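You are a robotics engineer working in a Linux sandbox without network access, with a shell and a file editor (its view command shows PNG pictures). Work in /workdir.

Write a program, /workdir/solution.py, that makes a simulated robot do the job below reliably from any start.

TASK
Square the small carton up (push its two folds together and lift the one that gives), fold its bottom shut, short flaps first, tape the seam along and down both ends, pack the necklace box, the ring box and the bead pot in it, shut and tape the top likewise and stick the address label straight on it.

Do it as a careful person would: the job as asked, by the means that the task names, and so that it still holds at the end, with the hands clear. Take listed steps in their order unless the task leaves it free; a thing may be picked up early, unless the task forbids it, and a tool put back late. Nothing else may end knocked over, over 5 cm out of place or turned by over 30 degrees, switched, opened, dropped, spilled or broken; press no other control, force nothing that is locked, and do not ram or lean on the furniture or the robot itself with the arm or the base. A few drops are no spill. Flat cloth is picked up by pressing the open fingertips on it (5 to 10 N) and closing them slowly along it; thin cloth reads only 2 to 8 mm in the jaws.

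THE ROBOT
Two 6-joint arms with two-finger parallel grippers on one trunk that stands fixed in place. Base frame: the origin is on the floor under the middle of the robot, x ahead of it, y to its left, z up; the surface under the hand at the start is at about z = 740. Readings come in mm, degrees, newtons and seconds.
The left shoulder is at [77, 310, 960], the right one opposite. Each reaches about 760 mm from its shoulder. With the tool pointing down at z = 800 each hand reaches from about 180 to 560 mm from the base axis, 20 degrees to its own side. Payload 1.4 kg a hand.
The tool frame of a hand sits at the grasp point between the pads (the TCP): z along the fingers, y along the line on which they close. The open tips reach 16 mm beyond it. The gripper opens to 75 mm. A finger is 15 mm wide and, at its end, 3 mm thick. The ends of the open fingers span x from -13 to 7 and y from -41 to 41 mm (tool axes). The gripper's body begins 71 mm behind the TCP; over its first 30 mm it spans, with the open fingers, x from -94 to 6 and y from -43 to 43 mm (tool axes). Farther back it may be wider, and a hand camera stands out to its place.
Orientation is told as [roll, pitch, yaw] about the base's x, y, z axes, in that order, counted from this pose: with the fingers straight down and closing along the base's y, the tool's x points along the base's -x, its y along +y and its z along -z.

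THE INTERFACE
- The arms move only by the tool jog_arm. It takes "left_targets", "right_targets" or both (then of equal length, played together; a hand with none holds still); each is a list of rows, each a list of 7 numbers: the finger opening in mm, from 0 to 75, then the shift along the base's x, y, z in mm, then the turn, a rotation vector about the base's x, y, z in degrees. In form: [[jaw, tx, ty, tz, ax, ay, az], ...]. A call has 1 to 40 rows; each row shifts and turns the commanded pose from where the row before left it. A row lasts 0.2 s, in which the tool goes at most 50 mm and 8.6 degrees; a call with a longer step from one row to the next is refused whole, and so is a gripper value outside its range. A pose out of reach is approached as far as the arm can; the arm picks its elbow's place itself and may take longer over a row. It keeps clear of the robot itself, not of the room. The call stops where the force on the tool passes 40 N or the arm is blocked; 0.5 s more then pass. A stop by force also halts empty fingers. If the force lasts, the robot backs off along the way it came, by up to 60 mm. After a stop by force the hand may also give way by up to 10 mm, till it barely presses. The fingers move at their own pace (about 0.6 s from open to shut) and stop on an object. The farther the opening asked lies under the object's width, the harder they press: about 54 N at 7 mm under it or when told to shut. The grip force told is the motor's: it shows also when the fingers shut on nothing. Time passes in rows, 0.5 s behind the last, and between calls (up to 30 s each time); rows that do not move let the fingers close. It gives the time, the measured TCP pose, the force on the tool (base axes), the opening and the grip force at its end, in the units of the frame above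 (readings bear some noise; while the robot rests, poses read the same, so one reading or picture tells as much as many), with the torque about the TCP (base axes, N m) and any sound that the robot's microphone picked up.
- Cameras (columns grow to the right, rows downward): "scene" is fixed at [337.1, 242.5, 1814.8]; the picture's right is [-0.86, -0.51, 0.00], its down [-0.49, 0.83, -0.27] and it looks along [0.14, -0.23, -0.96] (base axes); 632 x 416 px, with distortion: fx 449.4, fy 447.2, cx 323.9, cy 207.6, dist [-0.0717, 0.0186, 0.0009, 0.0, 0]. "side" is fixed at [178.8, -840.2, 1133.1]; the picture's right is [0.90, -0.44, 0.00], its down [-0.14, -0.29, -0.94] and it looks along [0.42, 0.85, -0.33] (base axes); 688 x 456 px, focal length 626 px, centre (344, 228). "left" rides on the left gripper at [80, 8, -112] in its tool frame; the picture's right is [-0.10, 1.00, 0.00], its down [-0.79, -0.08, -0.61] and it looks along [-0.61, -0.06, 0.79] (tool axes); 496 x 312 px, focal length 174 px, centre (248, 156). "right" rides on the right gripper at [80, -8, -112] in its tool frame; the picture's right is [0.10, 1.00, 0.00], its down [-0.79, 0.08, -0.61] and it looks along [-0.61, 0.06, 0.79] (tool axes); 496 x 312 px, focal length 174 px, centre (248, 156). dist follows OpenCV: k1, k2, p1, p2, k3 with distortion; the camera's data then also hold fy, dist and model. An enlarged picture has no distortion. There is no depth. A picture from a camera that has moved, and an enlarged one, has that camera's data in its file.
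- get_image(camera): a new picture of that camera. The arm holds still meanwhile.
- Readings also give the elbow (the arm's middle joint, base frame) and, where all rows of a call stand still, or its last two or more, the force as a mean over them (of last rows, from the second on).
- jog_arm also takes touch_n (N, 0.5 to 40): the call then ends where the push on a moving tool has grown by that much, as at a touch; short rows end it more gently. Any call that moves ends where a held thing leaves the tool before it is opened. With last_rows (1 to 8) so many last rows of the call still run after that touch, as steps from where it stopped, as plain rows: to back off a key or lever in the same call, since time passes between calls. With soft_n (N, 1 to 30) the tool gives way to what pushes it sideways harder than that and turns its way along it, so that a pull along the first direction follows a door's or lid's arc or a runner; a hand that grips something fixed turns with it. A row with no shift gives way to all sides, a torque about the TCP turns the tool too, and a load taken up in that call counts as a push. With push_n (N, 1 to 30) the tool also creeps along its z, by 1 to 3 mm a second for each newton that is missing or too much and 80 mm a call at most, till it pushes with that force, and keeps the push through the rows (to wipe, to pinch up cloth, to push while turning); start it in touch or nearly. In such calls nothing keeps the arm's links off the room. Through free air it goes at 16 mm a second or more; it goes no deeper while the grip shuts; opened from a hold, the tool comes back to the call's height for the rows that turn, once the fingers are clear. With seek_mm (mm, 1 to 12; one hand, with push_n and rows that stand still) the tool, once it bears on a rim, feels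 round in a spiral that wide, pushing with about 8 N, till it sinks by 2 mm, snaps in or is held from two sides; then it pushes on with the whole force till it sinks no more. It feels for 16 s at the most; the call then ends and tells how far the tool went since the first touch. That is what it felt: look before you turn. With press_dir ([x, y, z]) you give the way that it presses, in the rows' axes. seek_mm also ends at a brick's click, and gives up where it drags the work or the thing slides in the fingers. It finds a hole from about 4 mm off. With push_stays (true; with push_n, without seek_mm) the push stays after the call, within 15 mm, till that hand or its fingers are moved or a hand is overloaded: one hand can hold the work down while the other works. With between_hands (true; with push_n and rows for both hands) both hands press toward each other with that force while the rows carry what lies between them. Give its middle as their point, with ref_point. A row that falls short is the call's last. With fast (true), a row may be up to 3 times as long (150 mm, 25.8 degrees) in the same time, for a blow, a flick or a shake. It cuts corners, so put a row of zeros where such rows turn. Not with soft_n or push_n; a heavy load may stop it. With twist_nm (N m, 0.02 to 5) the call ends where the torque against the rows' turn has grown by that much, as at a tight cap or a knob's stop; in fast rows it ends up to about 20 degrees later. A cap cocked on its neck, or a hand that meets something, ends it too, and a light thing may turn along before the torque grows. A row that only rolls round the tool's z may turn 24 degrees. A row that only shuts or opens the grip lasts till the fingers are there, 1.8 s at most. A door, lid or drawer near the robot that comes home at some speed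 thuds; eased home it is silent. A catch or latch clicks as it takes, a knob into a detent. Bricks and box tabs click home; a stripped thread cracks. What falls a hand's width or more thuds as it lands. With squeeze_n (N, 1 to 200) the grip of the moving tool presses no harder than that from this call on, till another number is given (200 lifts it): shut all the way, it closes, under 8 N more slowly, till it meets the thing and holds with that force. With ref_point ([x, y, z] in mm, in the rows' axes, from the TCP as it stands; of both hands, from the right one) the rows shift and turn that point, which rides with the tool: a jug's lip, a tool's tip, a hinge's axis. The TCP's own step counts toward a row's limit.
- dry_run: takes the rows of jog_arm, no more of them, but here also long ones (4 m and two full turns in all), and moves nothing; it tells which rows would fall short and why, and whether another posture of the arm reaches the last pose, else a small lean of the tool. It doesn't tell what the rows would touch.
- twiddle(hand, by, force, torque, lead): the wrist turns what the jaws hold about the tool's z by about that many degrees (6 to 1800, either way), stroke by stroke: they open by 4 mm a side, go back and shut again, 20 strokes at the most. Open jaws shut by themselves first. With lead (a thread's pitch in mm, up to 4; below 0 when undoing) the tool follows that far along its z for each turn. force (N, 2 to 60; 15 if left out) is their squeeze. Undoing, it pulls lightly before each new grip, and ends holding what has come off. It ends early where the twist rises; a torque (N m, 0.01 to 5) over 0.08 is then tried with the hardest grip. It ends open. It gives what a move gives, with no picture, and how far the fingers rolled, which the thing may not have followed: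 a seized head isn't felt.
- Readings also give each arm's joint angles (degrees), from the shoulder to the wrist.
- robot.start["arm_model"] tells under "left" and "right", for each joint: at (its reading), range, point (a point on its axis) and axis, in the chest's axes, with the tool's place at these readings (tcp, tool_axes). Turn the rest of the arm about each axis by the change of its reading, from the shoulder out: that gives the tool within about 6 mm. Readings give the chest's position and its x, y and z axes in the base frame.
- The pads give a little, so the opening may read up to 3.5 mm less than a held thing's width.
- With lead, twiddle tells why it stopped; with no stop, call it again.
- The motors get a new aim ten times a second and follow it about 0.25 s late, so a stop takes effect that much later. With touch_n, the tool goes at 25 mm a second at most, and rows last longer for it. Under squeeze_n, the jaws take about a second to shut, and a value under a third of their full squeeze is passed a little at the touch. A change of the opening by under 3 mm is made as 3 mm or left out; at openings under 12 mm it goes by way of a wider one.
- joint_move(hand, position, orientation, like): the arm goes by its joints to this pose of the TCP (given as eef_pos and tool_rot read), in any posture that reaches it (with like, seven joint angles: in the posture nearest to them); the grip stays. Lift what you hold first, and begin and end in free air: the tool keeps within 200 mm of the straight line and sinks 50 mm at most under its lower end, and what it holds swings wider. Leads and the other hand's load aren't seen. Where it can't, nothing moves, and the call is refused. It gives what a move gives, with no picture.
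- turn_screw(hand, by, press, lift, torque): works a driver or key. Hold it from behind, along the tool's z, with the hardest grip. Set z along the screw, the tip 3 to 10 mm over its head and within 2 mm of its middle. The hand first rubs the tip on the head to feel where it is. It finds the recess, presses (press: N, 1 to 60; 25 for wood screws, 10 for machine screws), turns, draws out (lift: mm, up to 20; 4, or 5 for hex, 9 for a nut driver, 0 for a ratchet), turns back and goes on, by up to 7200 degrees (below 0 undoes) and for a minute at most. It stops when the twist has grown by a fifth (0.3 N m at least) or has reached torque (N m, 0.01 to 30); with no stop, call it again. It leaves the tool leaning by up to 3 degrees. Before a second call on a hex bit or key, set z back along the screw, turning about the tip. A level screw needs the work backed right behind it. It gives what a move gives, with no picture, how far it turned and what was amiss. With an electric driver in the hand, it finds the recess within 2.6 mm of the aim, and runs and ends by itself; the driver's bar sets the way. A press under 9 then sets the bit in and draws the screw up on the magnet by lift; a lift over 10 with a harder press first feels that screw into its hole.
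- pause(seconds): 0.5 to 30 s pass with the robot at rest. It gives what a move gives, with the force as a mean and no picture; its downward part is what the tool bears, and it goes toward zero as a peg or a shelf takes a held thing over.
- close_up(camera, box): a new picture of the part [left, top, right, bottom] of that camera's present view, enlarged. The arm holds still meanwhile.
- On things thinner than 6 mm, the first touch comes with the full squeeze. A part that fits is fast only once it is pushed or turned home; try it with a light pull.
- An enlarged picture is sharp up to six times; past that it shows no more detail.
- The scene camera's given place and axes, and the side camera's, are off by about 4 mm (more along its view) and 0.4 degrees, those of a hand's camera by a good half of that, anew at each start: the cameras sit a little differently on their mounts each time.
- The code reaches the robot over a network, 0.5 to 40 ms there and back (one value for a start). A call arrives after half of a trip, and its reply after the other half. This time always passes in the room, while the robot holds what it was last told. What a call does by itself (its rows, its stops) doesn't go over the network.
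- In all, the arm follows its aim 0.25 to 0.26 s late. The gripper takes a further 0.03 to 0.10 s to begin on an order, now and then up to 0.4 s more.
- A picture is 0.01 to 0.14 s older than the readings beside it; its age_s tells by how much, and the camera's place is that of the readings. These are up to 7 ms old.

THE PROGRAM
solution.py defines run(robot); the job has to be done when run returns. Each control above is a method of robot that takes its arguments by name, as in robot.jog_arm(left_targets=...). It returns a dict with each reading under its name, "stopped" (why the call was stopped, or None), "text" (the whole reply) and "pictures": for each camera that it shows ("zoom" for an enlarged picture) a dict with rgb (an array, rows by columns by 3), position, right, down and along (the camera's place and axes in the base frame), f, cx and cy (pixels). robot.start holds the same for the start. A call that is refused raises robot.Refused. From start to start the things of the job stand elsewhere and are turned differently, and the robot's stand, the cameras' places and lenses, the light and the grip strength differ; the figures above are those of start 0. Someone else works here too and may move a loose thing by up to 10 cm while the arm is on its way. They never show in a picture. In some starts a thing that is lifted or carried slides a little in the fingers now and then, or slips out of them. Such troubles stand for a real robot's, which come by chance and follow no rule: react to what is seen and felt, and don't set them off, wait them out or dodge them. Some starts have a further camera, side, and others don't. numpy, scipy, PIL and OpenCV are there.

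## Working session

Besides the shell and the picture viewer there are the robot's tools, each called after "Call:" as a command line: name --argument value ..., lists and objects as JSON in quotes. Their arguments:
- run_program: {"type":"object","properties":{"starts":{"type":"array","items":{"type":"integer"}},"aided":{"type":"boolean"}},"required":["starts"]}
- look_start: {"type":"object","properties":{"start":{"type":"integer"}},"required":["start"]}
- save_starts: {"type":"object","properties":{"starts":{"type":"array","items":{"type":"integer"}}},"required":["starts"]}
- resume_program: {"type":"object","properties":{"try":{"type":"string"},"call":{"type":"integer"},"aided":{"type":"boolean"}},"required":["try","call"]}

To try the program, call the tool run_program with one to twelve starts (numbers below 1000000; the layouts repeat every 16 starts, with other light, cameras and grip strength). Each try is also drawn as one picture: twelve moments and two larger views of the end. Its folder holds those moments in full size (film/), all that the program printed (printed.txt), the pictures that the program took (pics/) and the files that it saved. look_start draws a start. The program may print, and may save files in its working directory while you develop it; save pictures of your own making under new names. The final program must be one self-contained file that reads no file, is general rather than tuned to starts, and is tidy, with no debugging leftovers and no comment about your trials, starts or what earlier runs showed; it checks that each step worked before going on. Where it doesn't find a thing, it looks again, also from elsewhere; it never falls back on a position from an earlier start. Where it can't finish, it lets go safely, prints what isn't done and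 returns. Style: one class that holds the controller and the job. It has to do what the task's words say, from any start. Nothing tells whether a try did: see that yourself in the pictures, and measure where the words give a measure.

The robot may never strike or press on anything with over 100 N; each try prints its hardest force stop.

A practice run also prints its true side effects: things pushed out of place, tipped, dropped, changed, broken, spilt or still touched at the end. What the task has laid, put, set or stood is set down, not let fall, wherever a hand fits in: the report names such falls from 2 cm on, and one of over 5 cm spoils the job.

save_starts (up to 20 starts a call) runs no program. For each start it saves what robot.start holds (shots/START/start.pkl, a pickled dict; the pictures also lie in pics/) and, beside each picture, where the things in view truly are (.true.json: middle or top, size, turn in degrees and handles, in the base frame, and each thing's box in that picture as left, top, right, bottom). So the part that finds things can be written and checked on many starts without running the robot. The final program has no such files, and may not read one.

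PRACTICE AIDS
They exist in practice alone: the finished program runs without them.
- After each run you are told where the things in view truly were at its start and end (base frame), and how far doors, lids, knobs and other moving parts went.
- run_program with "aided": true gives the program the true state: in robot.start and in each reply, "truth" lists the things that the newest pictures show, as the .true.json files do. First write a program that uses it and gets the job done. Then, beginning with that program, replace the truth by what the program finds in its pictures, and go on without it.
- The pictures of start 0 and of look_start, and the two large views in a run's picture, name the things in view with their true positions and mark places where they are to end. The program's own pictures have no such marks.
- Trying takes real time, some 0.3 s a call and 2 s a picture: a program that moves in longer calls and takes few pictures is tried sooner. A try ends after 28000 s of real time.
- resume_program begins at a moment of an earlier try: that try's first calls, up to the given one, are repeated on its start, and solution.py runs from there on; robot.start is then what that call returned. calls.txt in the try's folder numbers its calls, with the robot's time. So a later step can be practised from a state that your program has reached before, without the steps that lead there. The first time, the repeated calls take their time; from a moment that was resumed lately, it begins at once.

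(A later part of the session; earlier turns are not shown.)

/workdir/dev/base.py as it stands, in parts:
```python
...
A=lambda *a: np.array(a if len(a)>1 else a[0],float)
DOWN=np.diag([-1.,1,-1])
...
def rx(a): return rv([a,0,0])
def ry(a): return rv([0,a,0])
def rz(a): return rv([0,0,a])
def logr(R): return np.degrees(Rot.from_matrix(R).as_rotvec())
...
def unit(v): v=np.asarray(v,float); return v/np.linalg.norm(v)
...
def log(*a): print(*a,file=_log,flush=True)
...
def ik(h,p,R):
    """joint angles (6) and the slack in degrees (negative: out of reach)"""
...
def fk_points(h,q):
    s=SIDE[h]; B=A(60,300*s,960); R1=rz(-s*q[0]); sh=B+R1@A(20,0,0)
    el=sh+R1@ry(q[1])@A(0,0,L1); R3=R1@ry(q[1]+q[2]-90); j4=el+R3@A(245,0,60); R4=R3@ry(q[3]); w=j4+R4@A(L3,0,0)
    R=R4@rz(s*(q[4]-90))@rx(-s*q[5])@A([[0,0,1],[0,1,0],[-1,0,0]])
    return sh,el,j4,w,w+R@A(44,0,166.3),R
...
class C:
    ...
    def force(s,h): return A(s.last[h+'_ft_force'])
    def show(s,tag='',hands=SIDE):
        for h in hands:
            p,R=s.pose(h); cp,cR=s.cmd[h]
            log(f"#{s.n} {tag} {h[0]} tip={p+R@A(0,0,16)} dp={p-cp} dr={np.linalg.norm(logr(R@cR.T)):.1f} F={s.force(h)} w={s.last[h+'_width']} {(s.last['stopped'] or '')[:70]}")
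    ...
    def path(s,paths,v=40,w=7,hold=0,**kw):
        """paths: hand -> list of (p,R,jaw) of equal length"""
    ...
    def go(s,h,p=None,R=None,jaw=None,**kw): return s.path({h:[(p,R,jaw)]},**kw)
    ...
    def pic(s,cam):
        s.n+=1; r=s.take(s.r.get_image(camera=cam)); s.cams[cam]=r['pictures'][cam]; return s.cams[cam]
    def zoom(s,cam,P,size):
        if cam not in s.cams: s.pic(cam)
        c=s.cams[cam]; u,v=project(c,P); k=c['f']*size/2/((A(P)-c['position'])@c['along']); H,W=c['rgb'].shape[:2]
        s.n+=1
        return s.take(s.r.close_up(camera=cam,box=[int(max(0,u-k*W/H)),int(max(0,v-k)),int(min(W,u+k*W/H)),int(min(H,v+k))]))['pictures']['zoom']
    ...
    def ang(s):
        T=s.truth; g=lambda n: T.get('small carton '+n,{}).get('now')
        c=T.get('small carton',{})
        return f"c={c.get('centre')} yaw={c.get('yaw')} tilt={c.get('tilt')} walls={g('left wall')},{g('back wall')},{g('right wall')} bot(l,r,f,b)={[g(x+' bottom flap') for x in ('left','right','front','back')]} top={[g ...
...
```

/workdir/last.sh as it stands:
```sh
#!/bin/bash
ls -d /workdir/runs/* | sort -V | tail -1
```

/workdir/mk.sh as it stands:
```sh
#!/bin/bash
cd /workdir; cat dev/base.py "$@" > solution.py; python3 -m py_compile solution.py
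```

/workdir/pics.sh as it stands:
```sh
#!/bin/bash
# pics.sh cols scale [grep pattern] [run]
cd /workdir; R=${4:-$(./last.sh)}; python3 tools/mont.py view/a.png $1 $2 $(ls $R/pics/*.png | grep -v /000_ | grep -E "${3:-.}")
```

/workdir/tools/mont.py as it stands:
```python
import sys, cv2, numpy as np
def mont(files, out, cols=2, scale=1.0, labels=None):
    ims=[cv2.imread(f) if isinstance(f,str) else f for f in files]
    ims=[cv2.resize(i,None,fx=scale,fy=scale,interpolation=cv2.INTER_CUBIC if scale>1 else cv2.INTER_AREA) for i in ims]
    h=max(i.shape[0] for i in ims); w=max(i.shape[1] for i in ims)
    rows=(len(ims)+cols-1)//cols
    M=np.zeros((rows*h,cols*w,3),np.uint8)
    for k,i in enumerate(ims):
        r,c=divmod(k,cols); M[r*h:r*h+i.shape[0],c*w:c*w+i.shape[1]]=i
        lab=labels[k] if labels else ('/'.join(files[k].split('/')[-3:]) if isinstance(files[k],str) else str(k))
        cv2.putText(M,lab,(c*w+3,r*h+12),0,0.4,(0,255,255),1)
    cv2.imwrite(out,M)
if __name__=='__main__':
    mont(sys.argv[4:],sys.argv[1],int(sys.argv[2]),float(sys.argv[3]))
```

View /workdir/view/a.png

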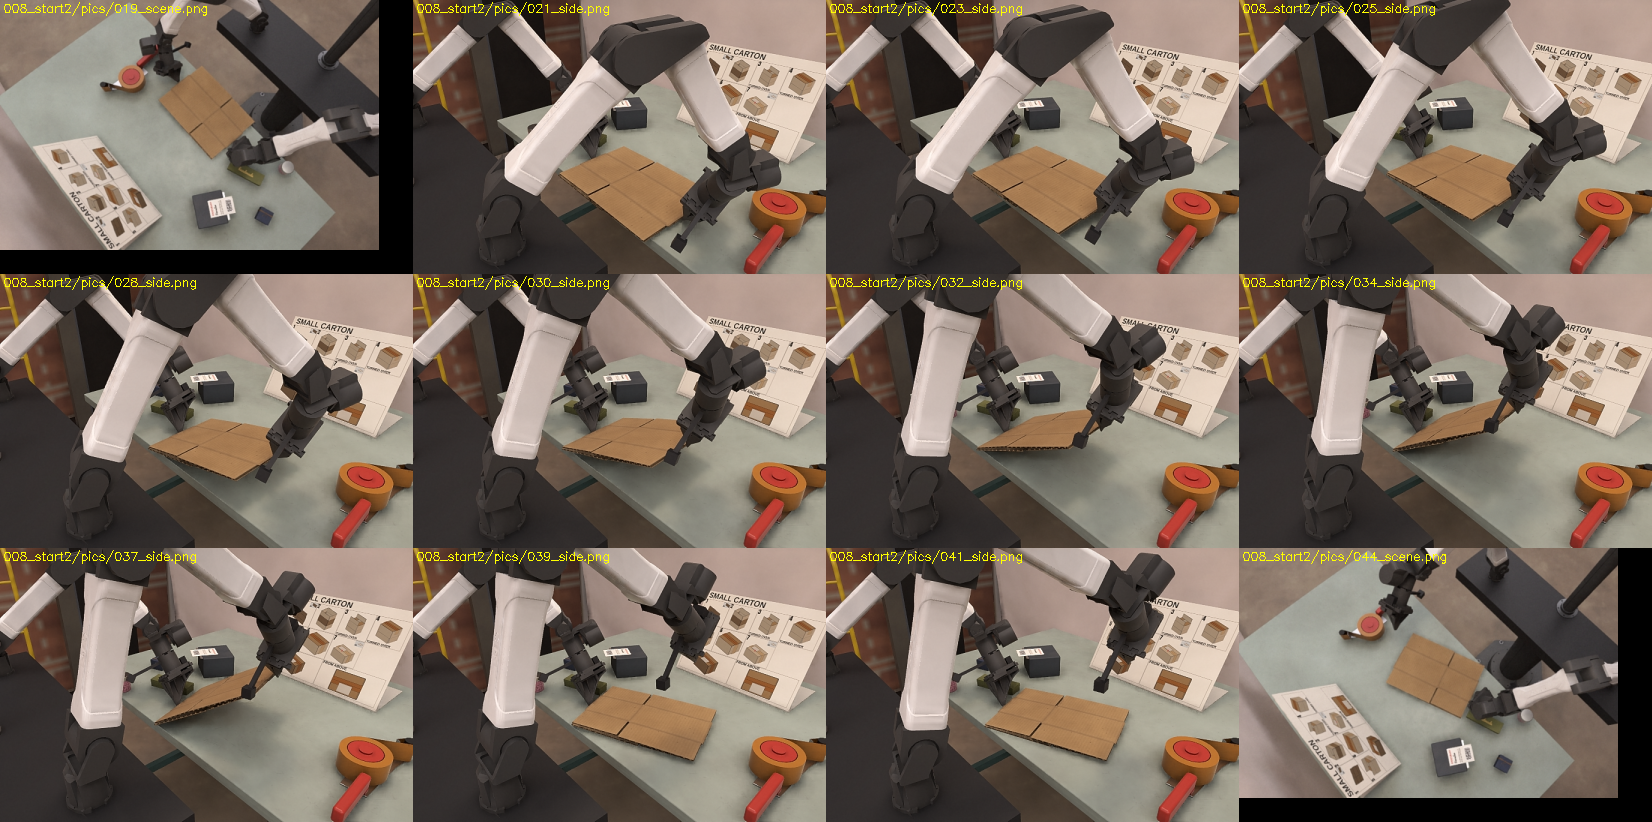

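```bash
cd /workdir; cat >> dev/base.py <<'EOF'
def jac(h,q,at=A(0,0,0)):
    *_,p,R=fk_points(h,q); p=p+R@at; J=np.zeros((6,6))
    for i in range(6):
        d=q.copy(); d[i]+=0.01; *_,p2,R2=fk_points(h,d)
        J[:3,i]=(p2+R2@at-p)/1000/np.radians(.01); J[3:,i]=logr(R2@R.T)/.01
    return J
EOF
python3 - <<'EOF'
exec(open('/workdir/dev/base.py').read())
import re
np.set_printoptions(precision=2)
R0=ry(-25)@rx(35)@DOWN
# rough: command pose from tip-dp; measured joints unknown, so solve K by least squares on position only
rows=[]
for l in open('/workdir/runs/008_start2/log.txt'):
    m=re.match(r'#(\d+) \S+( in)? r tip=\[(.*?)\] dp=\[(.*?)\] dr=(\S+) F=\[(.*?)\]',l)
    if m and 17<=int(m[1])<=31: rows.append([A([float(x) for x in m[k].split()]) for k in (3,4,6)]+[float(m[5])])
for K in ([80,80,80,10,10,10],[80,80,80,40,10,10],[80,80,80,20,10,10],[80,80,80,5,5,5]):
    print(K)
    for tip,dp,F,dr in rows[2::2]:
        pc=tip-R0[:,2]*16-dp; qc,_=ik('right',pc,R0); q=qc.copy()
        for it in range(20): q=qc+np.degrees(jac('right',q,A(0,0,12))[:3].T@F/A(K))
        *_,p,R=fk_points('right',q); print(dp,p-pc,dr,np.linalg.norm(logr(R@R0.T)).round(1))
EOF
```

```text
[80, 80, 80, 10, 10, 10]
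[  8.7 -19.4  -5.1] [ 13.24 -28.37  -4.46] 4.4 7.3
[ 24.5 -50.8  -0.3] [ 32.85 -52.58   4.84] 12.4 14.1
[ 70.8 -80.9  31.1] [ 71.66 -83.14  31.46] 24.4 25.3
[80, 80, 80, 40, 10, 10]
[  8.7 -19.4  -5.1] [  3.15 -23.56  -4.54] 4.4 5.4
[ 24.5 -50.8  -0.3] [ 13.61 -44.78   1.1 ] 12.4 10.3
[ 70.8 -80.9  31.1] [ 36.7  -72.82  14.85] 24.4 18.1
[80, 80, 80, 20, 10, 10]
[  8.7 -19.4  -5.1] [  6.55 -25.18  -4.57] 4.4 5.9
[ 24.5 -50.8  -0.3] [ 19.93 -47.33   2.12] 12.4 11.5
[ 70.8 -80.9  31.1] [ 48.01 -76.09  19.48] 24.4 20.2
[80, 80, 80, 5, 5, 5]
[  8.7 -19.4  -5.1] [ 23.88 -47.81  -9.81] 4.4 14.0
[ 24.5 -50.8  -0.3] [ 59.42 -92.67   5.64] 12.4 27.9
[ 70.8 -80.9  31.1] [ 121.05 -147.17   64.76] 24.4 49.4
```

```bash
cd /workdir; cat >> dev/base.py <<'EOF'
KQ=A(80,80,80,10,10,10); TIP=A(0,0,16); Z=A(0,0,1)
def load_pose(h,p,R,F,at=TIP,M=A(0,0,0)):
    """commanded pose under which the tool point `at` lies at p, with turn R, and pushes with F"""
    q,_=ik(h,A(p)-R@at,R); q=q+np.degrees(jac(h,q,at).T@np.r_[F,M]/KQ)
    return fk_points(h,q)[4:]
EOF
cat > dev/e3.py <<'EOF'
def run(robot):
    c=C(robot); t=c.truth['small carton']; o=A(t['centre']); Q=rz(t['yaw']+90); ex=Q@A(0,-1,0); o[2]=740
    RL=Q@ry(-5)@rx(-50)@DOWN; RR=Q@ry(-25)@rx(55)@DOWN
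    a=o-ex*115; b=o+ex*255
    def both(a,b,Fa,Fb,tag='',v=15):
        c.path({'left':[(*load_pose('left',a,RL,Fa),0)],'right':[(*load_pose('right',b,RR,Fb),0)]},v=v,w=4)
        if tag: c.show(tag)
    both(a+Z*120,b+Z*120,0*Z,0*Z,v=40); both(a+Z*12,b+Z*12,0*Z,0*Z,'above')
    both(a+Z*2,b+Z*2,0*Z,0*Z,'down')
    a=o-ex*102+Z*3; b=o+ex*242+Z*4
    both(a,b,ex*5-Z,-ex*5,'in',v=6)
    for F,hgt in ((8,10),(8,60),(12,60),(16,60),(20,60),(24,60),(28,60),(32,60)):
        d=ex*np.sqrt(344**2-hgt**2)+Z*hgt; u=unit(d)
        both(a,a+d,u*F-Z*2,-u*F+Z*.4,f'F{F}',v=8); c.pic('side'); log(c.ang())
        if c.truth['small carton back wall']['now']<170: break
    c.pic('scene')
EOF
./mk.sh dev/e3.py
```

```text
(no output)
```

Call:
run_program --starts '[2]' --aided true

```text
start 2: the program ran to its end; ended at 19 s after 21 calls; force stops 0; side effects: none; picture: runs/009_start2/film.png
truly, at the start (base frame, mm): small carton middle [438.0, -122.0, 742.0], turned -90.0 degrees; necklace box middle [497.0, 101.0, 753.0], turned 110.0 degrees; small carton inside top [394.0, -122.0, 813.0], turned -90.0 degrees; ring box middle [560.0, 265.0, 758.0], turned 19.0 degrees; bead pot middle [370.0, 194.0, 767.0], turned -110.0 degrees; address label middle [660.0, 131.0, 815.0], turned -120.0 degrees; small carton left bottom flap middle [356.0, -91.0, 748.0], turned to 0.0 degrees (shut 90.0, open 0.0); small carton front bottom flap middle [352.0, -122.0, 742.0], turned to 0.0 degrees (shut 90.0, open 0.0); small carton left wall middle [439.0, -92.0, 748.0], turned to 2.0 degrees (shut 90.0, open 0.0); small carton back bottom flap middle [351.0, -261.0, 751.0], turned to 0.0 degrees (shut 90.0, open 0.0); small carton right bottom flap middle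 [355.0, -292.0, 744.0], turned to -0.0 degrees (shut 90.0, open 0.0); small carton back wall middle [437.0, -262.0, 751.0], turned to 178.0 degrees (shut 90.0, open 0.0); small carton left top flap middle [521.0, -93.0, 748.0], turned to 0.0 degrees (shut 90.0, open 0.0); small carton right wall middle [437.0, -293.0, 744.0], turned to 2.0 degrees (shut 90.0, open 0.0); small carton front top flap middle [525.0, -123.0, 742.0], turned to 0.0 degrees (shut 90.0, open 0.0); small carton back top flap middle [524.0, -263.0, 751.0], turned to 0.0 degrees (shut 90.0, open 0.0)
truly, at the end (base frame, mm): small carton middle [438.0, -138.0, 742.0], turned -91.0 degrees; necklace box middle [497.0, 101.0, 753.0], turned 110.0 degrees; small carton inside top [393.0, -137.0, 814.0], turned -91.0 degrees; ring box middle [560.0, 265.0, 758.0], turned 19.0 degrees; bead pot middle [370.0, 194.0, 767.0], turned -110.0 degrees; address label middle [660.0, 131.0, 815.0], turned -120.0 degrees; small carton back wall middle [435.0, -278.0, 751.0], turned to 178.0 degrees (shut 90.0, open 0.0); small carton left wall middle [438.0, -108.0, 748.0], turned to 2.0 degrees (shut 90.0, open 0.0); small carton right wall middle [435.0, -308.0, 744.0], turned to 2.0 degrees (shut 90.0, open 0.0); small carton left bottom flap middle [356.0, -107.0, 748.0], turned to 0.1 degrees (shut 90.0, open 0.0); small carton back bottom flap middle [349.0, -277.0, 750.0], turned to 0.1 degrees (shut 90.0, open 0.0); small carton right bottom flap middle [352.0, -307.0, 744.0], turned to 0.0 degrees (shut 90.0, open 0.0); small carton front bottom flap middle [351.0, -137.0, 742.0], turned to -0.0 degrees (shut 90.0, open 0.0); small carton back top flap middle [522.0, -279.0, 750.0], turned to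 0.2 degrees (shut 90.0, open 0.0); small carton left top flap middle [521.0, -109.0, 748.0], turned to 0.1 degrees (shut 90.0, open 0.0); small carton right top flap middle [517.0, -310.0, 744.0], turned to -0.0 degrees (shut 90.0, open 0.0)
truly, parts that move: small carton left bottom flap turns from 90 (shut) to 0 (open) degrees: 0 at the start, 0 to 0.1 on the way, 0.1 at the end; small carton front bottom flap turns from 90 (shut) to 0 (open) degrees: 0 at the start, 0 to 0 on the way, -0 at the end; small carton left wall turns from 90 (shut) to 0 (open) degrees: 2 at the start, 2 to 2 on the way, 2 at the end; small carton back bottom flap turns from 90 (shut) to 0 (open) degrees: 0 at the start, 0 to 0.1 on the way, 0.1 at the end; small carton right bottom flap turns from 90 (shut) to 0 (open) degrees: -0 at the start, -0 to -0 on the way, 0 at the end; small carton back wall turns from 90 (shut) to 0 (open) degrees: 178 at the start, 178 to 178 on the way, 178 at the end; small carton left top flap turns from 90 (shut) to 0 (open) degrees: 0 at the start, 0 to 0.1 on the way, 0.1 at the end; small carton right wall turns from 90 (shut) to 0 (open) degrees: 2 at the start, 2 to 2 on the way, 2 at the end
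```

```bash
cd /workdir; cut -c1-120 $(./last.sh)/log.txt | sed 's/bot(.*//'; ./pics.sh 4 0.6
```

```text
#2 above l tip=[437.8  -4.3 752.3] dp=[-0.2  2.6  0.4] dr=0.4 F=[0.6 0.8 0.2] w=0.0 
#2 above r tip=[ 436.7 -377.5  756. ] dp=[-1.3 -0.5  4.1] dr=0.3 F=[0.4 0.9 0.8] w=0.0 
#3 down l tip=[438.4  -4.7 746.2] dp=[0.4 2.3 4.2] dr=0.4 F=[-0.6  0.1  1.1] w=0.0 
#3 down r tip=[ 434.8 -377.2  745.5] dp=[-3.1 -0.2  3.5] dr=0.3 F=[-1.   0.4  1.6] w=0.0 
#4 in l tip=[438.  -20.1 747.8] dp=[ 3.5 14.1 -2. ] dr=2.2 F=[-0.8  4.8 -0.8] w=0.0 
#4 in r tip=[ 434.7 -362.8  746.6] dp=[  1.7 -17.8  -4.3] dr=3.0 F=[ 0.2 -4.5 -1.2] w=0.0 
#5 F8 l tip=[439.3 -21.4 747.7] dp=[ 7.5 20.8 -5.3] dr=3.9 F=[-2.3  9.4  4.2] w=0.0 
#5 F8 r tip=[ 436.5 -362.3  752. ] dp=[  5.9 -28.1 -12.9] dr=6.2 F=[ 2.4 -9.  -0.8] w=0.0 
c=[438.0, -120.0, 743.0] yaw=-91.0 tilt=1 walls=2.0,178.0,2.0 
#7 F8 l tip=[431.8 -42.2 756.5] dp=[-1.4  2.6 -2.9] dr=0.9 F=[-0.6  0.9 -0.4] w=0.0 
#7 F8 r tip=[ 427.5 -334.8  803.3] dp=[-2.6 -3.6 -7.8] dr=1.5 F=[-0.3  0.1 -0.9] w=0.0 
c=[438.0, -138.0, 742.0] yaw=-91.0 tilt=0 walls=2.0,178.0,2.0 
#9 F12 l tip=[430.4 -57.6 769.9] dp=[-0.5  1.4 -3.7] dr=0.8 F=[ 1.5 -0.4 -0.8] w=0.0 
#9 F12 r tip=[ 426.1 -320.1  813.3] dp=[-0.2 -1.8 -1.9] dr=0.5 F=[-0.7  0.3 -0.7] w=0.0 
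c=[438.0, -138.0, 742.0] yaw=-91.0 tilt=0 walls=2.0,178.0,2.0 
#11 F16 l tip=[426.3 -69.2 782.6] dp=[-1.2  3.3 -5.4] dr=1.0 F=[-1.1  1.6  1.6] w=0.0 
#11 F16 r tip=[ 422.7 -308.5  819.1] dp=[ 0.1 -2.6 -0.3] dr=0.2 F=[-0.5  0.6  0.3] w=0.0 
c=[438.0, -138.0, 742.0] yaw=-91.0 tilt=0 walls=2.0,178.0,2.0 
#13 F20 l tip=[422.2 -82.2 796.3] dp=[-1.   3.1 -6.3] dr=1.0 F=[ 1.4 -0.8 -1.3] w=0.0 
#13 F20 r tip=[ 418.3 -296.8  823.1] dp=[-0.5 -2.7 -0.7] dr=0.4 F=[-2.8  3.   1.2] w=0.0 
c=[438.0, -138.0, 742.0] yaw=-91.0 tilt=0 walls=2.0,178.0,2.0 
#15 F24 l tip=[417.4 -94.7 809.8] dp=[-0.4  2.7 -7.4] dr=0.8 F=[-0.4  0.3 -0.5] w=0.0 
#15 F24 r tip=[ 415.7 -286.   827.6] dp=[ 0.4 -3.3 -0.6] dr=0.4 F=[ 1.6 -0.6 -0.5] w=0.0 
c=[438.0, -138.0, 742.0] yaw=-91.0 tilt=0 walls=2.0,178.0,2.0 
#17 F28 l tip=[ 411.4 -106.8  825. ] dp=[-0.1  1.8 -6.8] dr=1.2 F=[0.5 0.2 0. ] w=0.0 
#17 F28 r tip=[ 412.2 -273.8  832.4] dp=[ 0.3 -2.  -0.5] dr=0.5 F=[ 0.7 -1.3 -0.5] w=0.0 
c=[438.0, -138.0, 742.0] yaw=-91.0 tilt=0 walls=2.0,178.0,2.0 
#19 F32 l tip=[ 404.  -118.4  840.8] dp=[-0.2  0.7 -5.7] dr=1.0 F=[ 0.7  0.4 -0.7] w=0.0 
#19 F32 r tip=[ 409.9 -263.   837.9] dp=[ 1.1 -1.7  0.2] dr=0.6 F=[ 1.  -1.6  0.6] w=0.0 
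c=[438.0, -138.0, 742.0] yaw=-91.0 tilt=0 walls=2.0,178.0,2.0 
```

View /workdir/view/a.png

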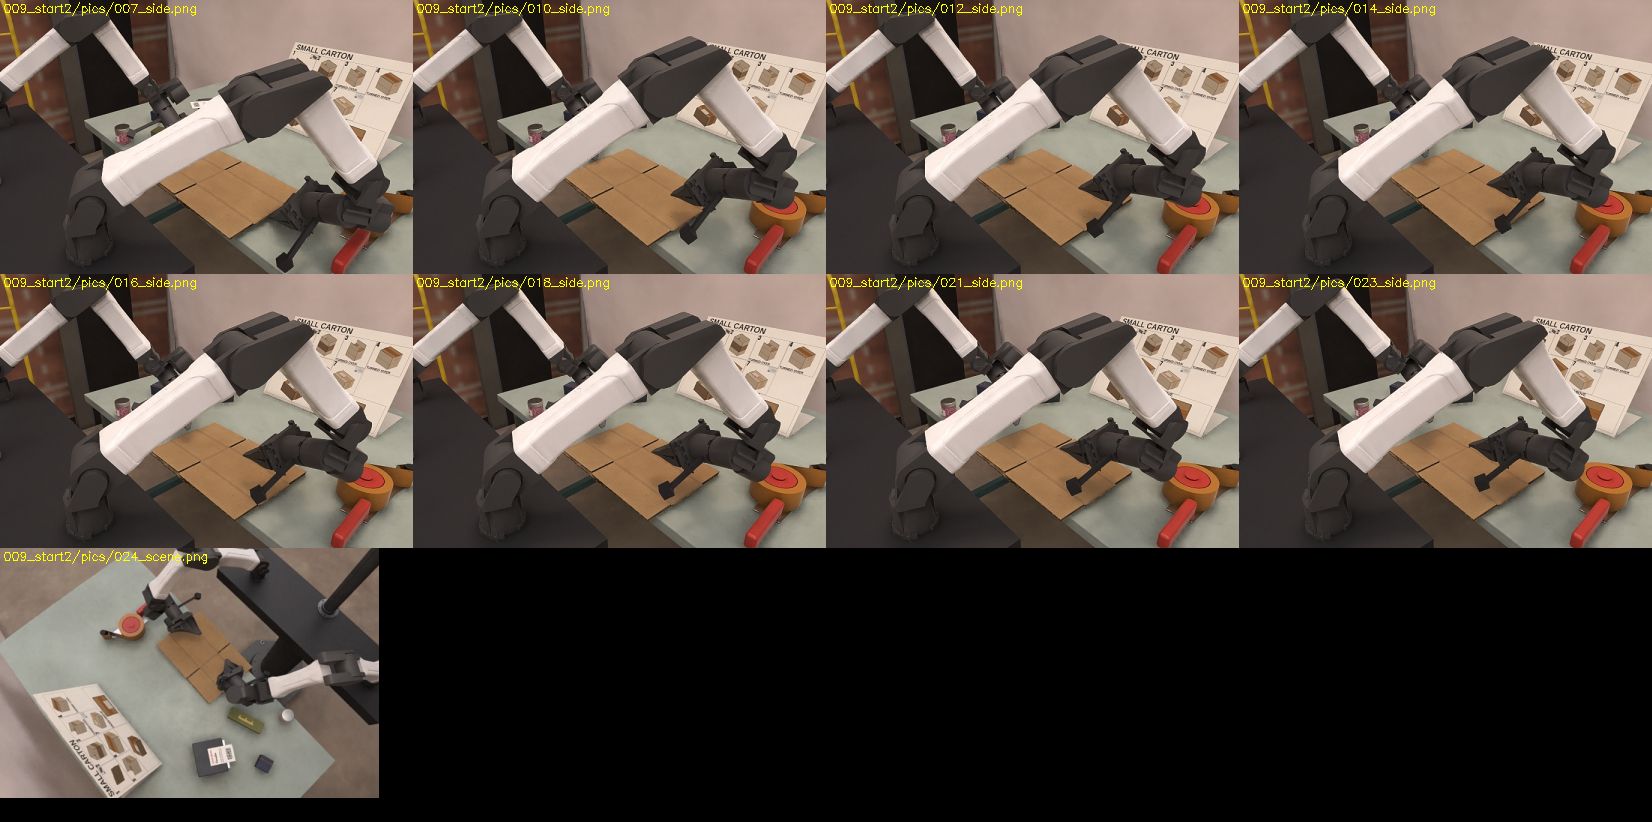

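```bash
cd /workdir; cat > dev/e3.py <<'EOF'
def run(robot):
    c=C(robot); t=c.truth['small carton']; o=A(t['centre']); Q=rz(t['yaw']+90); ex=Q@A(0,-1,0); o[2]=740
    RL=Q@ry(-5)@rx(-30)@DOWN; RR=Q@ry(-20)@rx(35)@DOWN
    a=o-ex*115; b=o+ex*255
    def both(a,b,Fa,Fb,tag='',v=15):
        c.path({'left':[(*load_pose('left',a,RL,Fa),0)],'right':[(*load_pose('right',b,RR,Fb),0)]},v=v,w=4)
        if tag: c.show(tag)
    both(a+Z*100,b+Z*100,0*Z,0*Z,v=40); both(a+Z*12,b+Z*12,0*Z,0*Z,'above')
    both(a+Z*2,b+Z*2,0*Z,0*Z,'down')
    a=o-ex*103+Z*2; b=o+ex*241+Z*3
    both(a,b,ex*5-Z*2,-ex*5-Z*2,'in',v=6)
    for F,hgt in ((10,0),(14,0),(18,0),(22,0),(26,0),(30,0),(34,0),(38,0)):
        d=ex*np.sqrt(344**2-hgt**2)+Z*hgt; u=unit(d)
        both(a,a+d,u*F-Z*3,-u*F-Z*2,f'F{F}',v=8); c.pic('side'); log(c.ang())
        if c.truth['small carton back wall']['now']<170 or abs(c.force('left')[1])<4: break
    c.pic('scene')
EOF
./mk.sh dev/e3.py
```

```text
(no output)
```

Call:
run_program --starts '[2]' --aided true

```text
start 2: the program ran to its end; ended at 18 s after 21 calls; force stops 1, the hardest at 40 N; side effects: order carton is still touched; order carton right is still touched; order carton left is still touched; picture: runs/010_start2/film.png
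truly, at the start (base frame, mm): small carton middle [438.0, -122.0, 742.0], turned -90.0 degrees; necklace box middle [497.0, 101.0, 753.0], turned 110.0 degrees; small carton inside top [394.0, -122.0, 813.0], turned -90.0 degrees; ring box middle [560.0, 265.0, 758.0], turned 19.0 degrees; bead pot middle [370.0, 194.0, 767.0], turned -110.0 degrees; address label middle [660.0, 131.0, 815.0], turned -120.0 degrees; small carton left bottom flap middle [356.0, -91.0, 748.0], turned to 0.0 degrees (shut 90.0, open 0.0); small carton front bottom flap middle [352.0, -122.0, 742.0], turned to 0.0 degrees (shut 90.0, open 0.0); small carton left wall middle [439.0, -92.0, 748.0], turned to 2.0 degrees (shut 90.0, open 0.0); small carton back bottom flap middle [351.0, -261.0, 751.0], turned to 0.0 degrees (shut 90.0, open 0.0); small carton right bottom flap middle [355.0, -292.0, 744.0], turned to -0.0 degrees (shut 90.0, open 0.0); small carton back wall middle [437.0, -262.0, 751.0], turned to 178.0 degrees (shut 90.0, open 0.0); small carton left top flap middle [521.0, -93.0, 748.0], turned to 0.0 degrees (shut 90.0, open 0.0); small carton right wall middle [437.0, -293.0, 744.0], turned to 2.0 degrees (shut 90.0, open 0.0); small carton front top flap middle [525.0, -123.0, 742.0], turned to 0.0 degrees (shut 90.0, open 0.0); small carton back top flap middle [524.0, -263.0, 751.0], turned to 0.0 degrees (shut 90.0, open 0.0)
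truly, at the end (base frame, mm): small carton middle [433.0, -121.0, 743.0], turned -91.0 degrees; necklace box middle [497.0, 101.0, 753.0], turned 110.0 degrees; small carton inside top [388.0, -121.0, 815.0], turned -91.0 degrees; ring box middle [560.0, 265.0, 758.0], turned 19.0 degrees; bead pot middle [370.0, 194.0, 767.0], turned -110.0 degrees; address label middle [660.0, 131.0, 815.0], turned -120.0 degrees; small carton left wall middle [433.0, -91.0, 750.0], turned to 2.0 degrees (shut 90.0, open 0.0); small carton right wall middle [431.0, -291.0, 743.0], turned to 2.0 degrees (shut 90.0, open 0.0); small carton back wall middle [431.0, -261.0, 750.0], turned to 178.0 degrees (shut 90.0, open 0.0); small carton left top flap middle [515.0, -92.0, 750.0], turned to 0.0 degrees (shut 90.0, open 0.0); small carton left bottom flap middle [350.0, -90.0, 750.0], turned to 0.0 degrees (shut 90.0, open 0.0); small carton right bottom flap middle [348.0, -290.0, 743.0], turned to 0.1 degrees (shut 90.0, open 0.0); small carton back top flap middle [517.0, -262.0, 750.0], turned to 0.0 degrees (shut 90.0, open 0.0); small carton front top flap middle [519.0, -122.0, 743.0], turned to 0.0 degrees (shut 90.0, open 0.0); small carton front bottom flap middle [346.0, -120.0, 743.0], turned to 0.1 degrees (shut 90.0, open 0.0); small carton back bottom flap middle [345.0, -260.0, 750.0], turned to 0.0 degrees (shut 90.0, open 0.0)
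truly, parts that move: small carton left bottom flap turns from 90 (shut) to 0 (open) degrees: 0 at the start, 0 to 0 on the way, 0 at the end; small carton front bottom flap turns from 90 (shut) to 0 (open) degrees: 0 at the start, 0 to 0.1 on the way, 0.1 at the end; small carton left wall turns from 90 (shut) to 0 (open) degrees: 2 at the start, 2 to 2 on the way, 2 at the end; small carton back bottom flap turns from 90 (shut) to 0 (open) degrees: 0 at the start, 0 to 0 on the way, 0 at the end; small carton right bottom flap turns from 90 (shut) to 0 (open) degrees: -0 at the start, -0 to 0.1 on the way, 0.1 at the end; small carton back wall turns from 90 (shut) to 0 (open) degrees: 178 at the start, 178 to 178 on the way, 178 at the end; small carton left top flap turns from 90 (shut) to 0 (open) degrees: 0 at the start, 0 to 0 on the way, 0 at the end; small carton right wall turns from 90 (shut) to 0 (open) degrees: 2 at the start, 2 to 2 on the way, 2 at the end
```

```bash
cd /workdir; cut -c1-120 $(./last.sh)/log.txt | sed 's/bot(.*//'; ./pics.sh 4 0.6
```

```text
#2 above l tip=[438.7  -4.7 754.8] dp=[0.6 2.3 2.8] dr=0.5 F=[-0.8 -0.1 -0.2] w=0.0 
#2 above r tip=[ 439.1 -378.3  754.8] dp=[ 1.2 -1.2  2.9] dr=0.5 F=[0.6 0.8 1.1] w=0.0 
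#3 down l tip=[437.6  -4.8 745.2] dp=[-0.5  2.1  3.2] dr=0.3 F=[ 0.  -0.2  0.5] w=0.0 
#3 down r tip=[ 438.  -377.7  744.5] dp=[ 0.1 -0.6  2.6] dr=0.5 F=[-0.2 -0.3  0.9] w=0.0 
#4 in l tip=[435.8 -22.9 745.3] dp=[ 0.2 15.9 -1.9] dr=2.4 F=[0. 5. 1.] w=0.0 
#4 in r tip=[ 436.  -363.8  744.9] dp=[  9.5 -23.6   2. ] dr=4.3 F=[ 0.2 -6.8  2. ] w=0.0 
#5 F10 l tip=[435.1 -24.9 745.6] dp=[  1.5  35.4 -11.9] dr=7.5 F=[-0.1  9.4  3.4] w=0.0 
#5 F10 r tip=[ 435.8 -362.   745. ] dp=[ 18.  -44.9  -4.1] dr=9.9 F=[  1.3 -11.6   3.2] w=0.0 
c=[438.0, -122.0, 742.0] yaw=-90.0 tilt=0 walls=2.0,178.0,2.0 
#7 F14 l tip=[434.8 -25.8 746.4] dp=[  2.7  53.1 -24.1] dr=11.7 F=[ 0.8 12.4  1.8] w=0.0 
#7 F14 r tip=[ 435.5 -360.5  745. ] dp=[ 24.6 -61.  -10.9] dr=14.4 F=[ -1.9 -12.7   3.2] w=0.0 
c=[438.0, -121.0, 742.0] yaw=-90.0 tilt=0 walls=2.0,178.0,2.0 
#9 F18 l tip=[435.3 -27.3 746.7] dp=[  5.8  69.6 -37.4] dr=15.8 F=[ 0.3 18.2  5.2] w=0.0 
#9 F18 r tip=[ 435.7 -359.1  745.2] dp=[ 31.4 -76.1 -18.3] dr=18.9 F=[ -1.3 -19.2   2.4] w=0.0 
c=[437.0, -122.0, 742.0] yaw=-90.0 tilt=0 walls=2.0,178.0,2.0 
#11 F22 l tip=[434.9 -28.4 747.4] dp=[  9.4  85.4 -51.1] dr=20.1 F=[-1.  20.1  3. ] w=0.0 
#11 F22 r tip=[ 435.2 -357.9  745.1] dp=[ 37.4 -90.6 -26.8] dr=23.2 F=[ -0.9 -19.9   2.2] w=0.0 
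c=[437.0, -122.0, 742.0] yaw=-90.0 tilt=0 walls=2.0,178.0,2.0 
#13 F26 l tip=[434.3 -29.7 747.6] dp=[ 14.1 100.2 -65.6] dr=24.3 F=[-1.4 24.7  4.8] w=0.0 
#13 F26 r tip=[ 433.5 -355.8  744.9] dp=[  41.8 -103.1  -36.1] dr=27.5 F=[  1.  -26.7   2.2] w=0.0 
c=[437.0, -122.0, 742.0] yaw=-90.0 tilt=0 walls=2.0,178.0,2.0 
#15 F30 l tip=[434.9 -31.1 748.9] dp=[ 21.1 113.8 -79.4] dr=28.6 F=[-0.7 28.6  4.1] w=0.0 
#15 F30 r tip=[ 433.3 -354.6  744.7] dp=[  47.  -115.4  -45.9] dr=31.7 F=[  0.1 -28.8   2.8] w=0.0 
c=[437.0, -122.0, 742.0] yaw=-90.0 tilt=0 walls=2.0,178.0,2.0 
#17 F34 l tip=[434.4 -32.7 749.7] dp=[ 28.2 126.1 -94.1] dr=32.8 F=[ 3.3 30.5  3.3] w=0.0 
#17 F34 r tip=[ 432.7 -353.1  744.9] dp=[  51.3 -126.5  -55.7] dr=36.2 F=[ -1.2 -30.7   3. ] w=0.0 
c=[437.0, -122.0, 742.0] yaw=-90.0 tilt=0 walls=2.0,178.0,2.0 
   ! stops so far: 1, the hardest at 40 N
   ! stopped in row 3 (right hand): the force on the tool passed its limit at 40 N (the readings are from after the stop
STOP stopped in row 3 (right hand): the force on the tool passed its limit at 40 N (the readings are from after the stop
#19 F38 l tip=[434.  -22.7 747.3] dp=[0. 0. 0.] dr=0.0 F=[-1.9  3.2  1.2] w=0.0 stopped in row 3 (right hand): the force
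#19 F38 r tip=[ 439.8 -364.9  744.6] dp=[0. 0. 0.] dr=0.0 F=[ 1.9 -3.4 -0.2] w=0.0 stopped in row 3 (right hand): the fo
c=[433.0, -121.0, 743.0] yaw=-91.0 tilt=1 walls=2.0,178.0,2.0 
```

View /workdir/view/a.png

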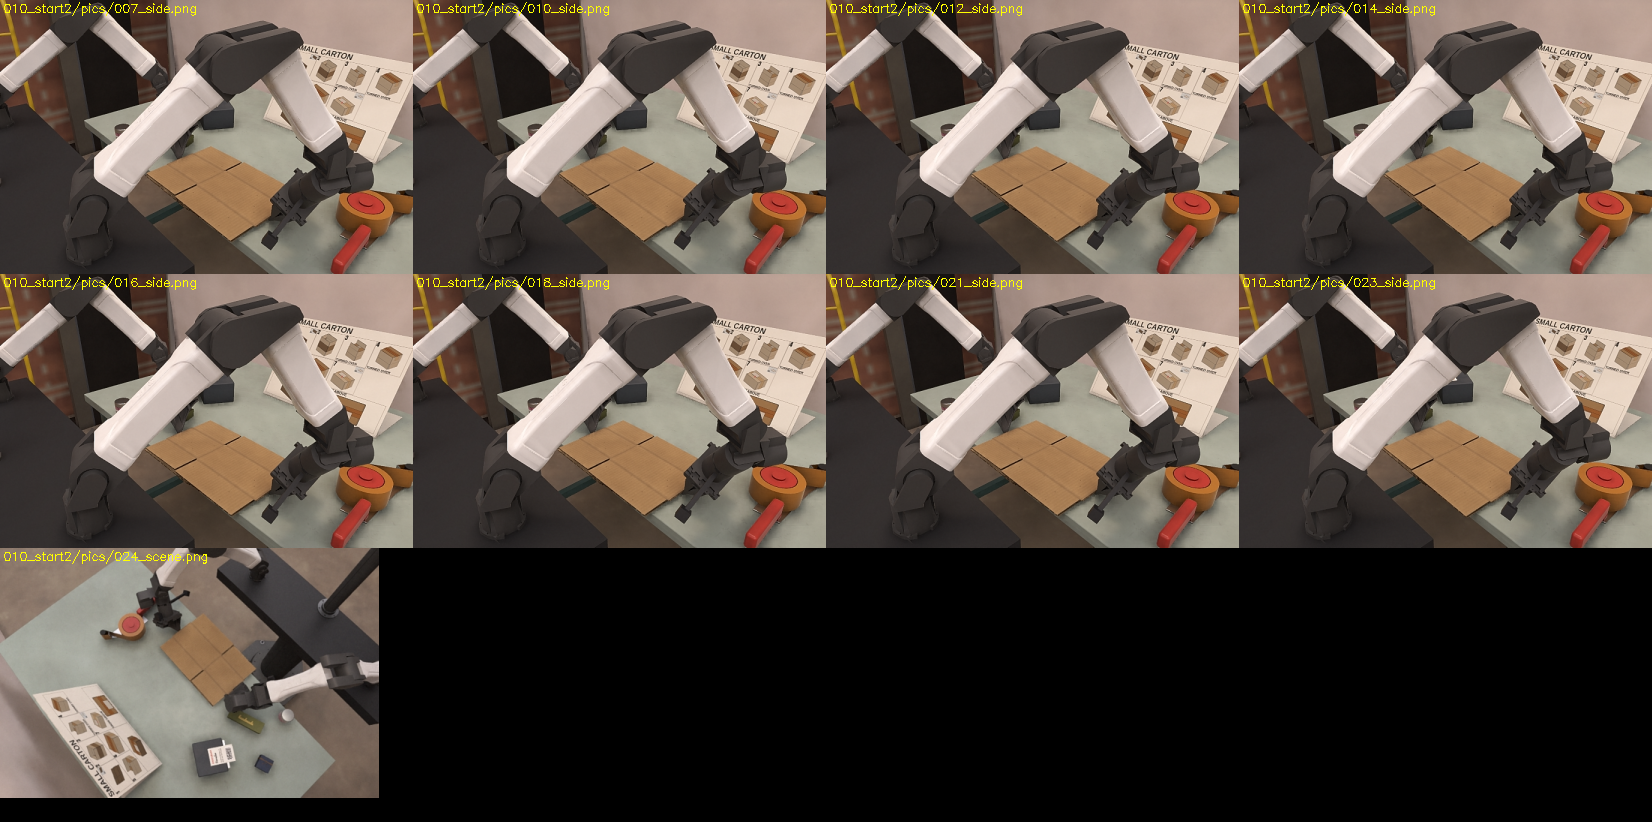

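```bash
cd /workdir; cat > dev/e4.py <<'EOF'
def run(robot):
    c=C(robot); t=c.truth['small carton']; o=A(t['centre']); Q=rz(t['yaw']); 
    c.go('right',[300,-450,1000],ry(-30)@DOWN)
    for p in ([240,-60,6],[-100,-60,3],[240,-120,6],[-100,-120,3],[70,-120,6],[240,50,6]): c.zoom('side',o+Q@A(p),55)
EOF
./mk.sh dev/e4.py
```

```text
(no output)
```

Call:
run_program --starts '[13]' --aided true

```text
start 13: the program ran to its end; ended at 2 s after 7 calls; force stops 0; side effects: none; picture: runs/011_start13/film.png
truly, at the start (base frame, mm): small carton middle [435.0, -177.0, 742.0], turned -27.0 degrees; necklace box middle [490.0, 86.0, 753.0], turned 107.0 degrees; small carton inside top [415.0, -216.0, 813.0], turned -27.0 degrees; ring box middle [362.0, 19.0, 758.0], turned -77.0 degrees; bead pot middle [619.0, -24.0, 767.0], turned -32.0 degrees; address label middle [622.0, 99.0, 815.0], turned -78.0 degrees; small carton left bottom flap middle [371.0, -236.0, 748.0], turned to 0.0 degrees (shut 90.0, open 0.0); small carton left wall middle [408.0, -163.0, 748.0], turned to 2.0 degrees (shut 90.0, open 0.0); small carton front bottom flap middle [396.0, -254.0, 742.0], turned to 0.0 degrees (shut 90.0, open 0.0); small carton left top flap middle [446.0, -90.0, 748.0], turned to 0.0 degrees (shut 90.0, open 0.0); small carton front top flap middle [475.0, -100.0, 742.0], turned to 0.0 degrees (shut 90.0, open 0.0); small carton back bottom flap middle [520.0, -318.0, 751.0], turned to 0.0 degrees (shut 90.0, open 0.0); small carton back wall middle [559.0, -241.0, 751.0], turned to 178.0 degrees (shut 90.0, open 0.0); small carton back top flap middle [599.0, -164.0, 751.0], turned to 0.0 degrees (shut 90.0, open 0.0); small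 carton right bottom flap middle [548.0, -328.0, 744.0], turned to -0.0 degrees (shut 90.0, open 0.0)
truly, at the end (base frame, mm): small carton middle [435.0, -177.0, 742.0], turned -27.0 degrees; necklace box middle [490.0, 86.0, 753.0], turned 107.0 degrees; small carton inside top [415.0, -216.0, 813.0], turned -27.0 degrees; ring box middle [362.0, 19.0, 758.0], turned -77.0 degrees; bead pot middle [619.0, -24.0, 767.0], turned -32.0 degrees; address label middle [622.0, 99.0, 815.0], turned -78.0 degrees; small carton left bottom flap middle [371.0, -236.0, 748.0], turned to 0.0 degrees (shut 90.0, open 0.0); small carton front bottom flap middle [396.0, -254.0, 742.0], turned to 0.0 degrees (shut 90.0, open 0.0); red tape gun middle [498.0, -563.0, 769.0], turned 5.0 degrees; small carton back bottom flap middle [520.0, -318.0, 751.0], turned to 0.0 degrees (shut 90.0, open 0.0); small carton right bottom flap middle [548.0, -328.0, 744.0], turned to -0.0 degrees (shut 90.0, open 0.0); small carton left wall middle [408.0, -163.0, 748.0], turned to 2.0 degrees (shut 90.0, open 0.0); small carton back wall middle [559.0, -241.0, 751.0], turned to 178.0 degrees (shut 90.0, open 0.0)
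truly, parts that move: small carton left bottom flap turns from 90 (shut) to 0 (open) degrees: 0 at the start, 0 to 0 on the way, 0 at the end; small carton left wall turns from 90 (shut) to 0 (open) degrees: 2 at the start, 2 to 2 on the way, 2 at the end; small carton front bottom flap turns from 90 (shut) to 0 (open) degrees: 0 at the start, 0 to 0 on the way, 0 at the end; small carton left top flap turns from 90 (shut) to 0 (open) degrees: 0 at the start, 0 to 0 on the way, 0 at the end; small carton front top flap turns from 90 (shut) to 0 (open) degrees: 0 at the start, 0 to 0 on the way, 0 at the end; small carton back bottom flap turns from 90 (shut) to 0 (open) degrees: 0 at the start, 0 to 0 on the way, 0 at the end; small carton back wall turns from 90 (shut) to 0 (open) degrees: 178 at the start, 178 to 178 on the way, 178 at the end; small carton back top flap turns from 90 (shut) to 0 (open) degrees: 0 at the start, 0 to 0 on the way, 0 at the end
```

```bash
cd /workdir; ./pics.sh 3 0.9
```

```text
(no output)
```

View /workdir/view/a.png

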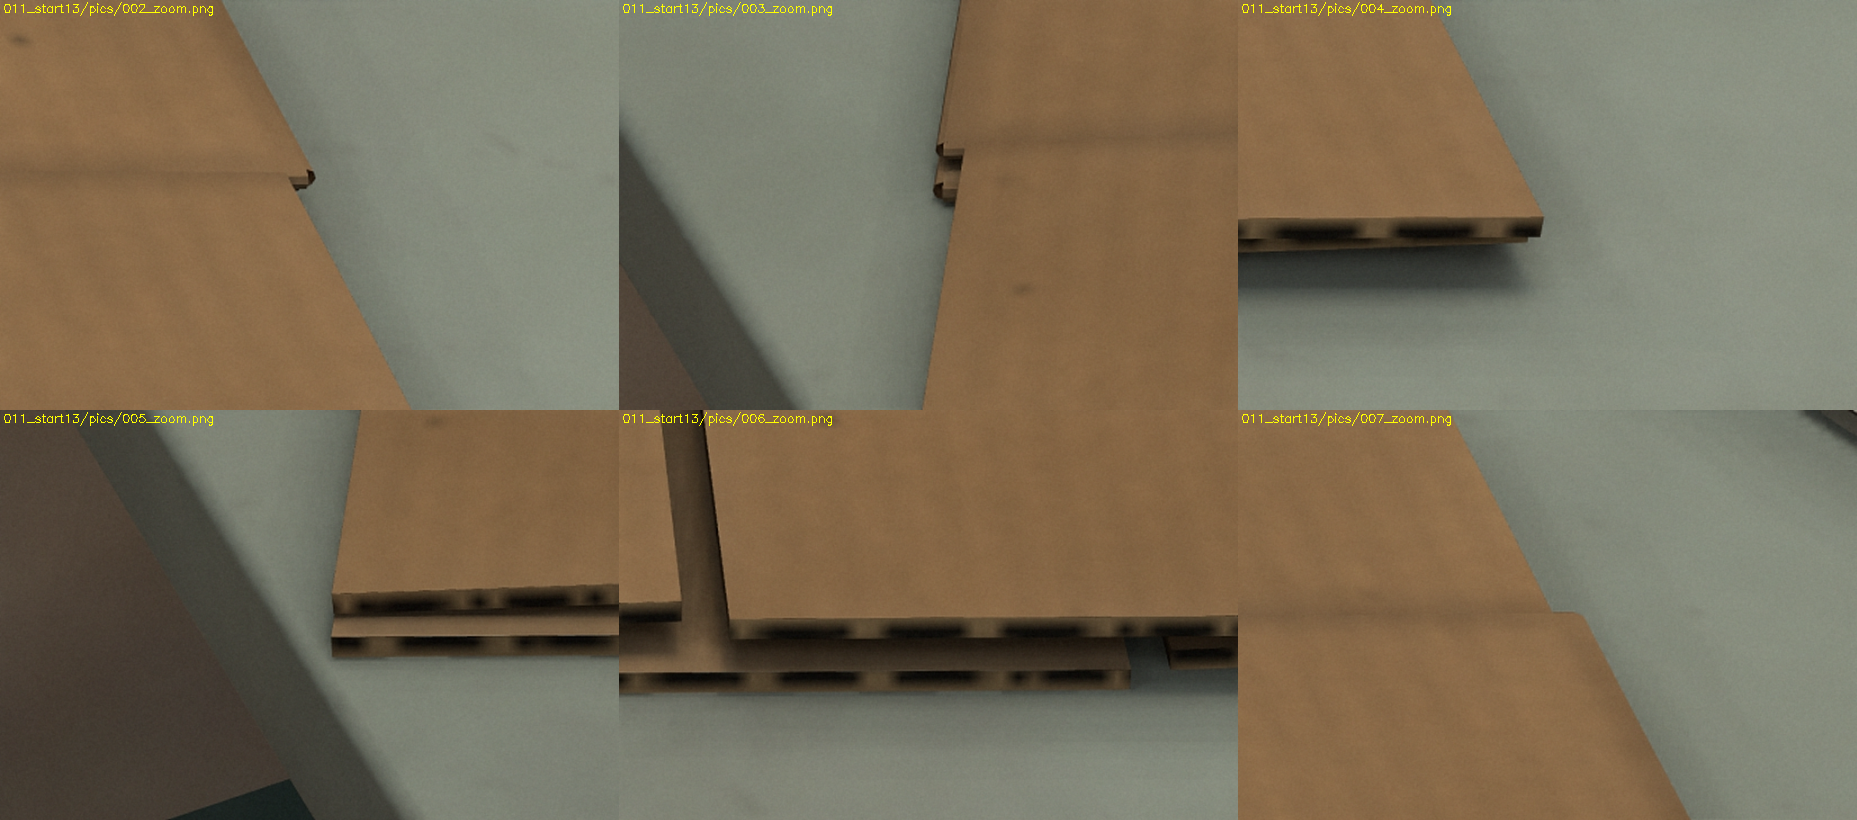

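```bash
cd /workdir; cat > dev/e3.py <<'EOF'
def run(robot):
    c=C(robot); t=c.truth['small carton']; o=A(t['centre']); Q=rz(t['yaw']+90); ex=Q@A(0,-1,0); o[2]=740
    RL=Q@ry(-5)@rx(-20)@DOWN; RR=Q@ry(-15)@rx(0)@DOWN
    a=o-ex*115; b=o+ex*255
    def both(a,b,Fa,Fb,tag='',v=15):
        c.path({'left':[(*load_pose('left',a,RL,Fa),0)],'right':[(*load_pose('right',b,RR,Fb),0)]},v=v,w=4)
        if tag: c.show(tag)
    both(a+Z*100,b+Z*100,0*Z,0*Z,v=40); both(a+Z*12,b+Z*12,0*Z,0*Z,'above')
    both(a+Z*0,b+Z*0,0*Z,0*Z,'down')
    a=o-ex*103+Z*1; b=o+ex*243+Z*1
    both(a,b,ex*5-Z*2,-ex*5-Z*1,'in',v=6)
    for F,hgt in ((8,0),(8,12),(12,12),(16,12),(20,12),(24,12),(28,12),(32,12)):
        d=ex*np.sqrt(346**2-hgt**2)+Z*hgt; u=unit(d)
        both(a,a+d,u*F-Z*2,-u*F+Z*.4,f'F{F}',v=8); c.zoom('side',o+ex*150,200); log(c.ang())
        if c.truth['small carton back wall']['now']<170 or abs(c.force('left')[1])<4: break
    c.pic('scene')
EOF
./mk.sh dev/e3.py
```

```text
(no output)
```

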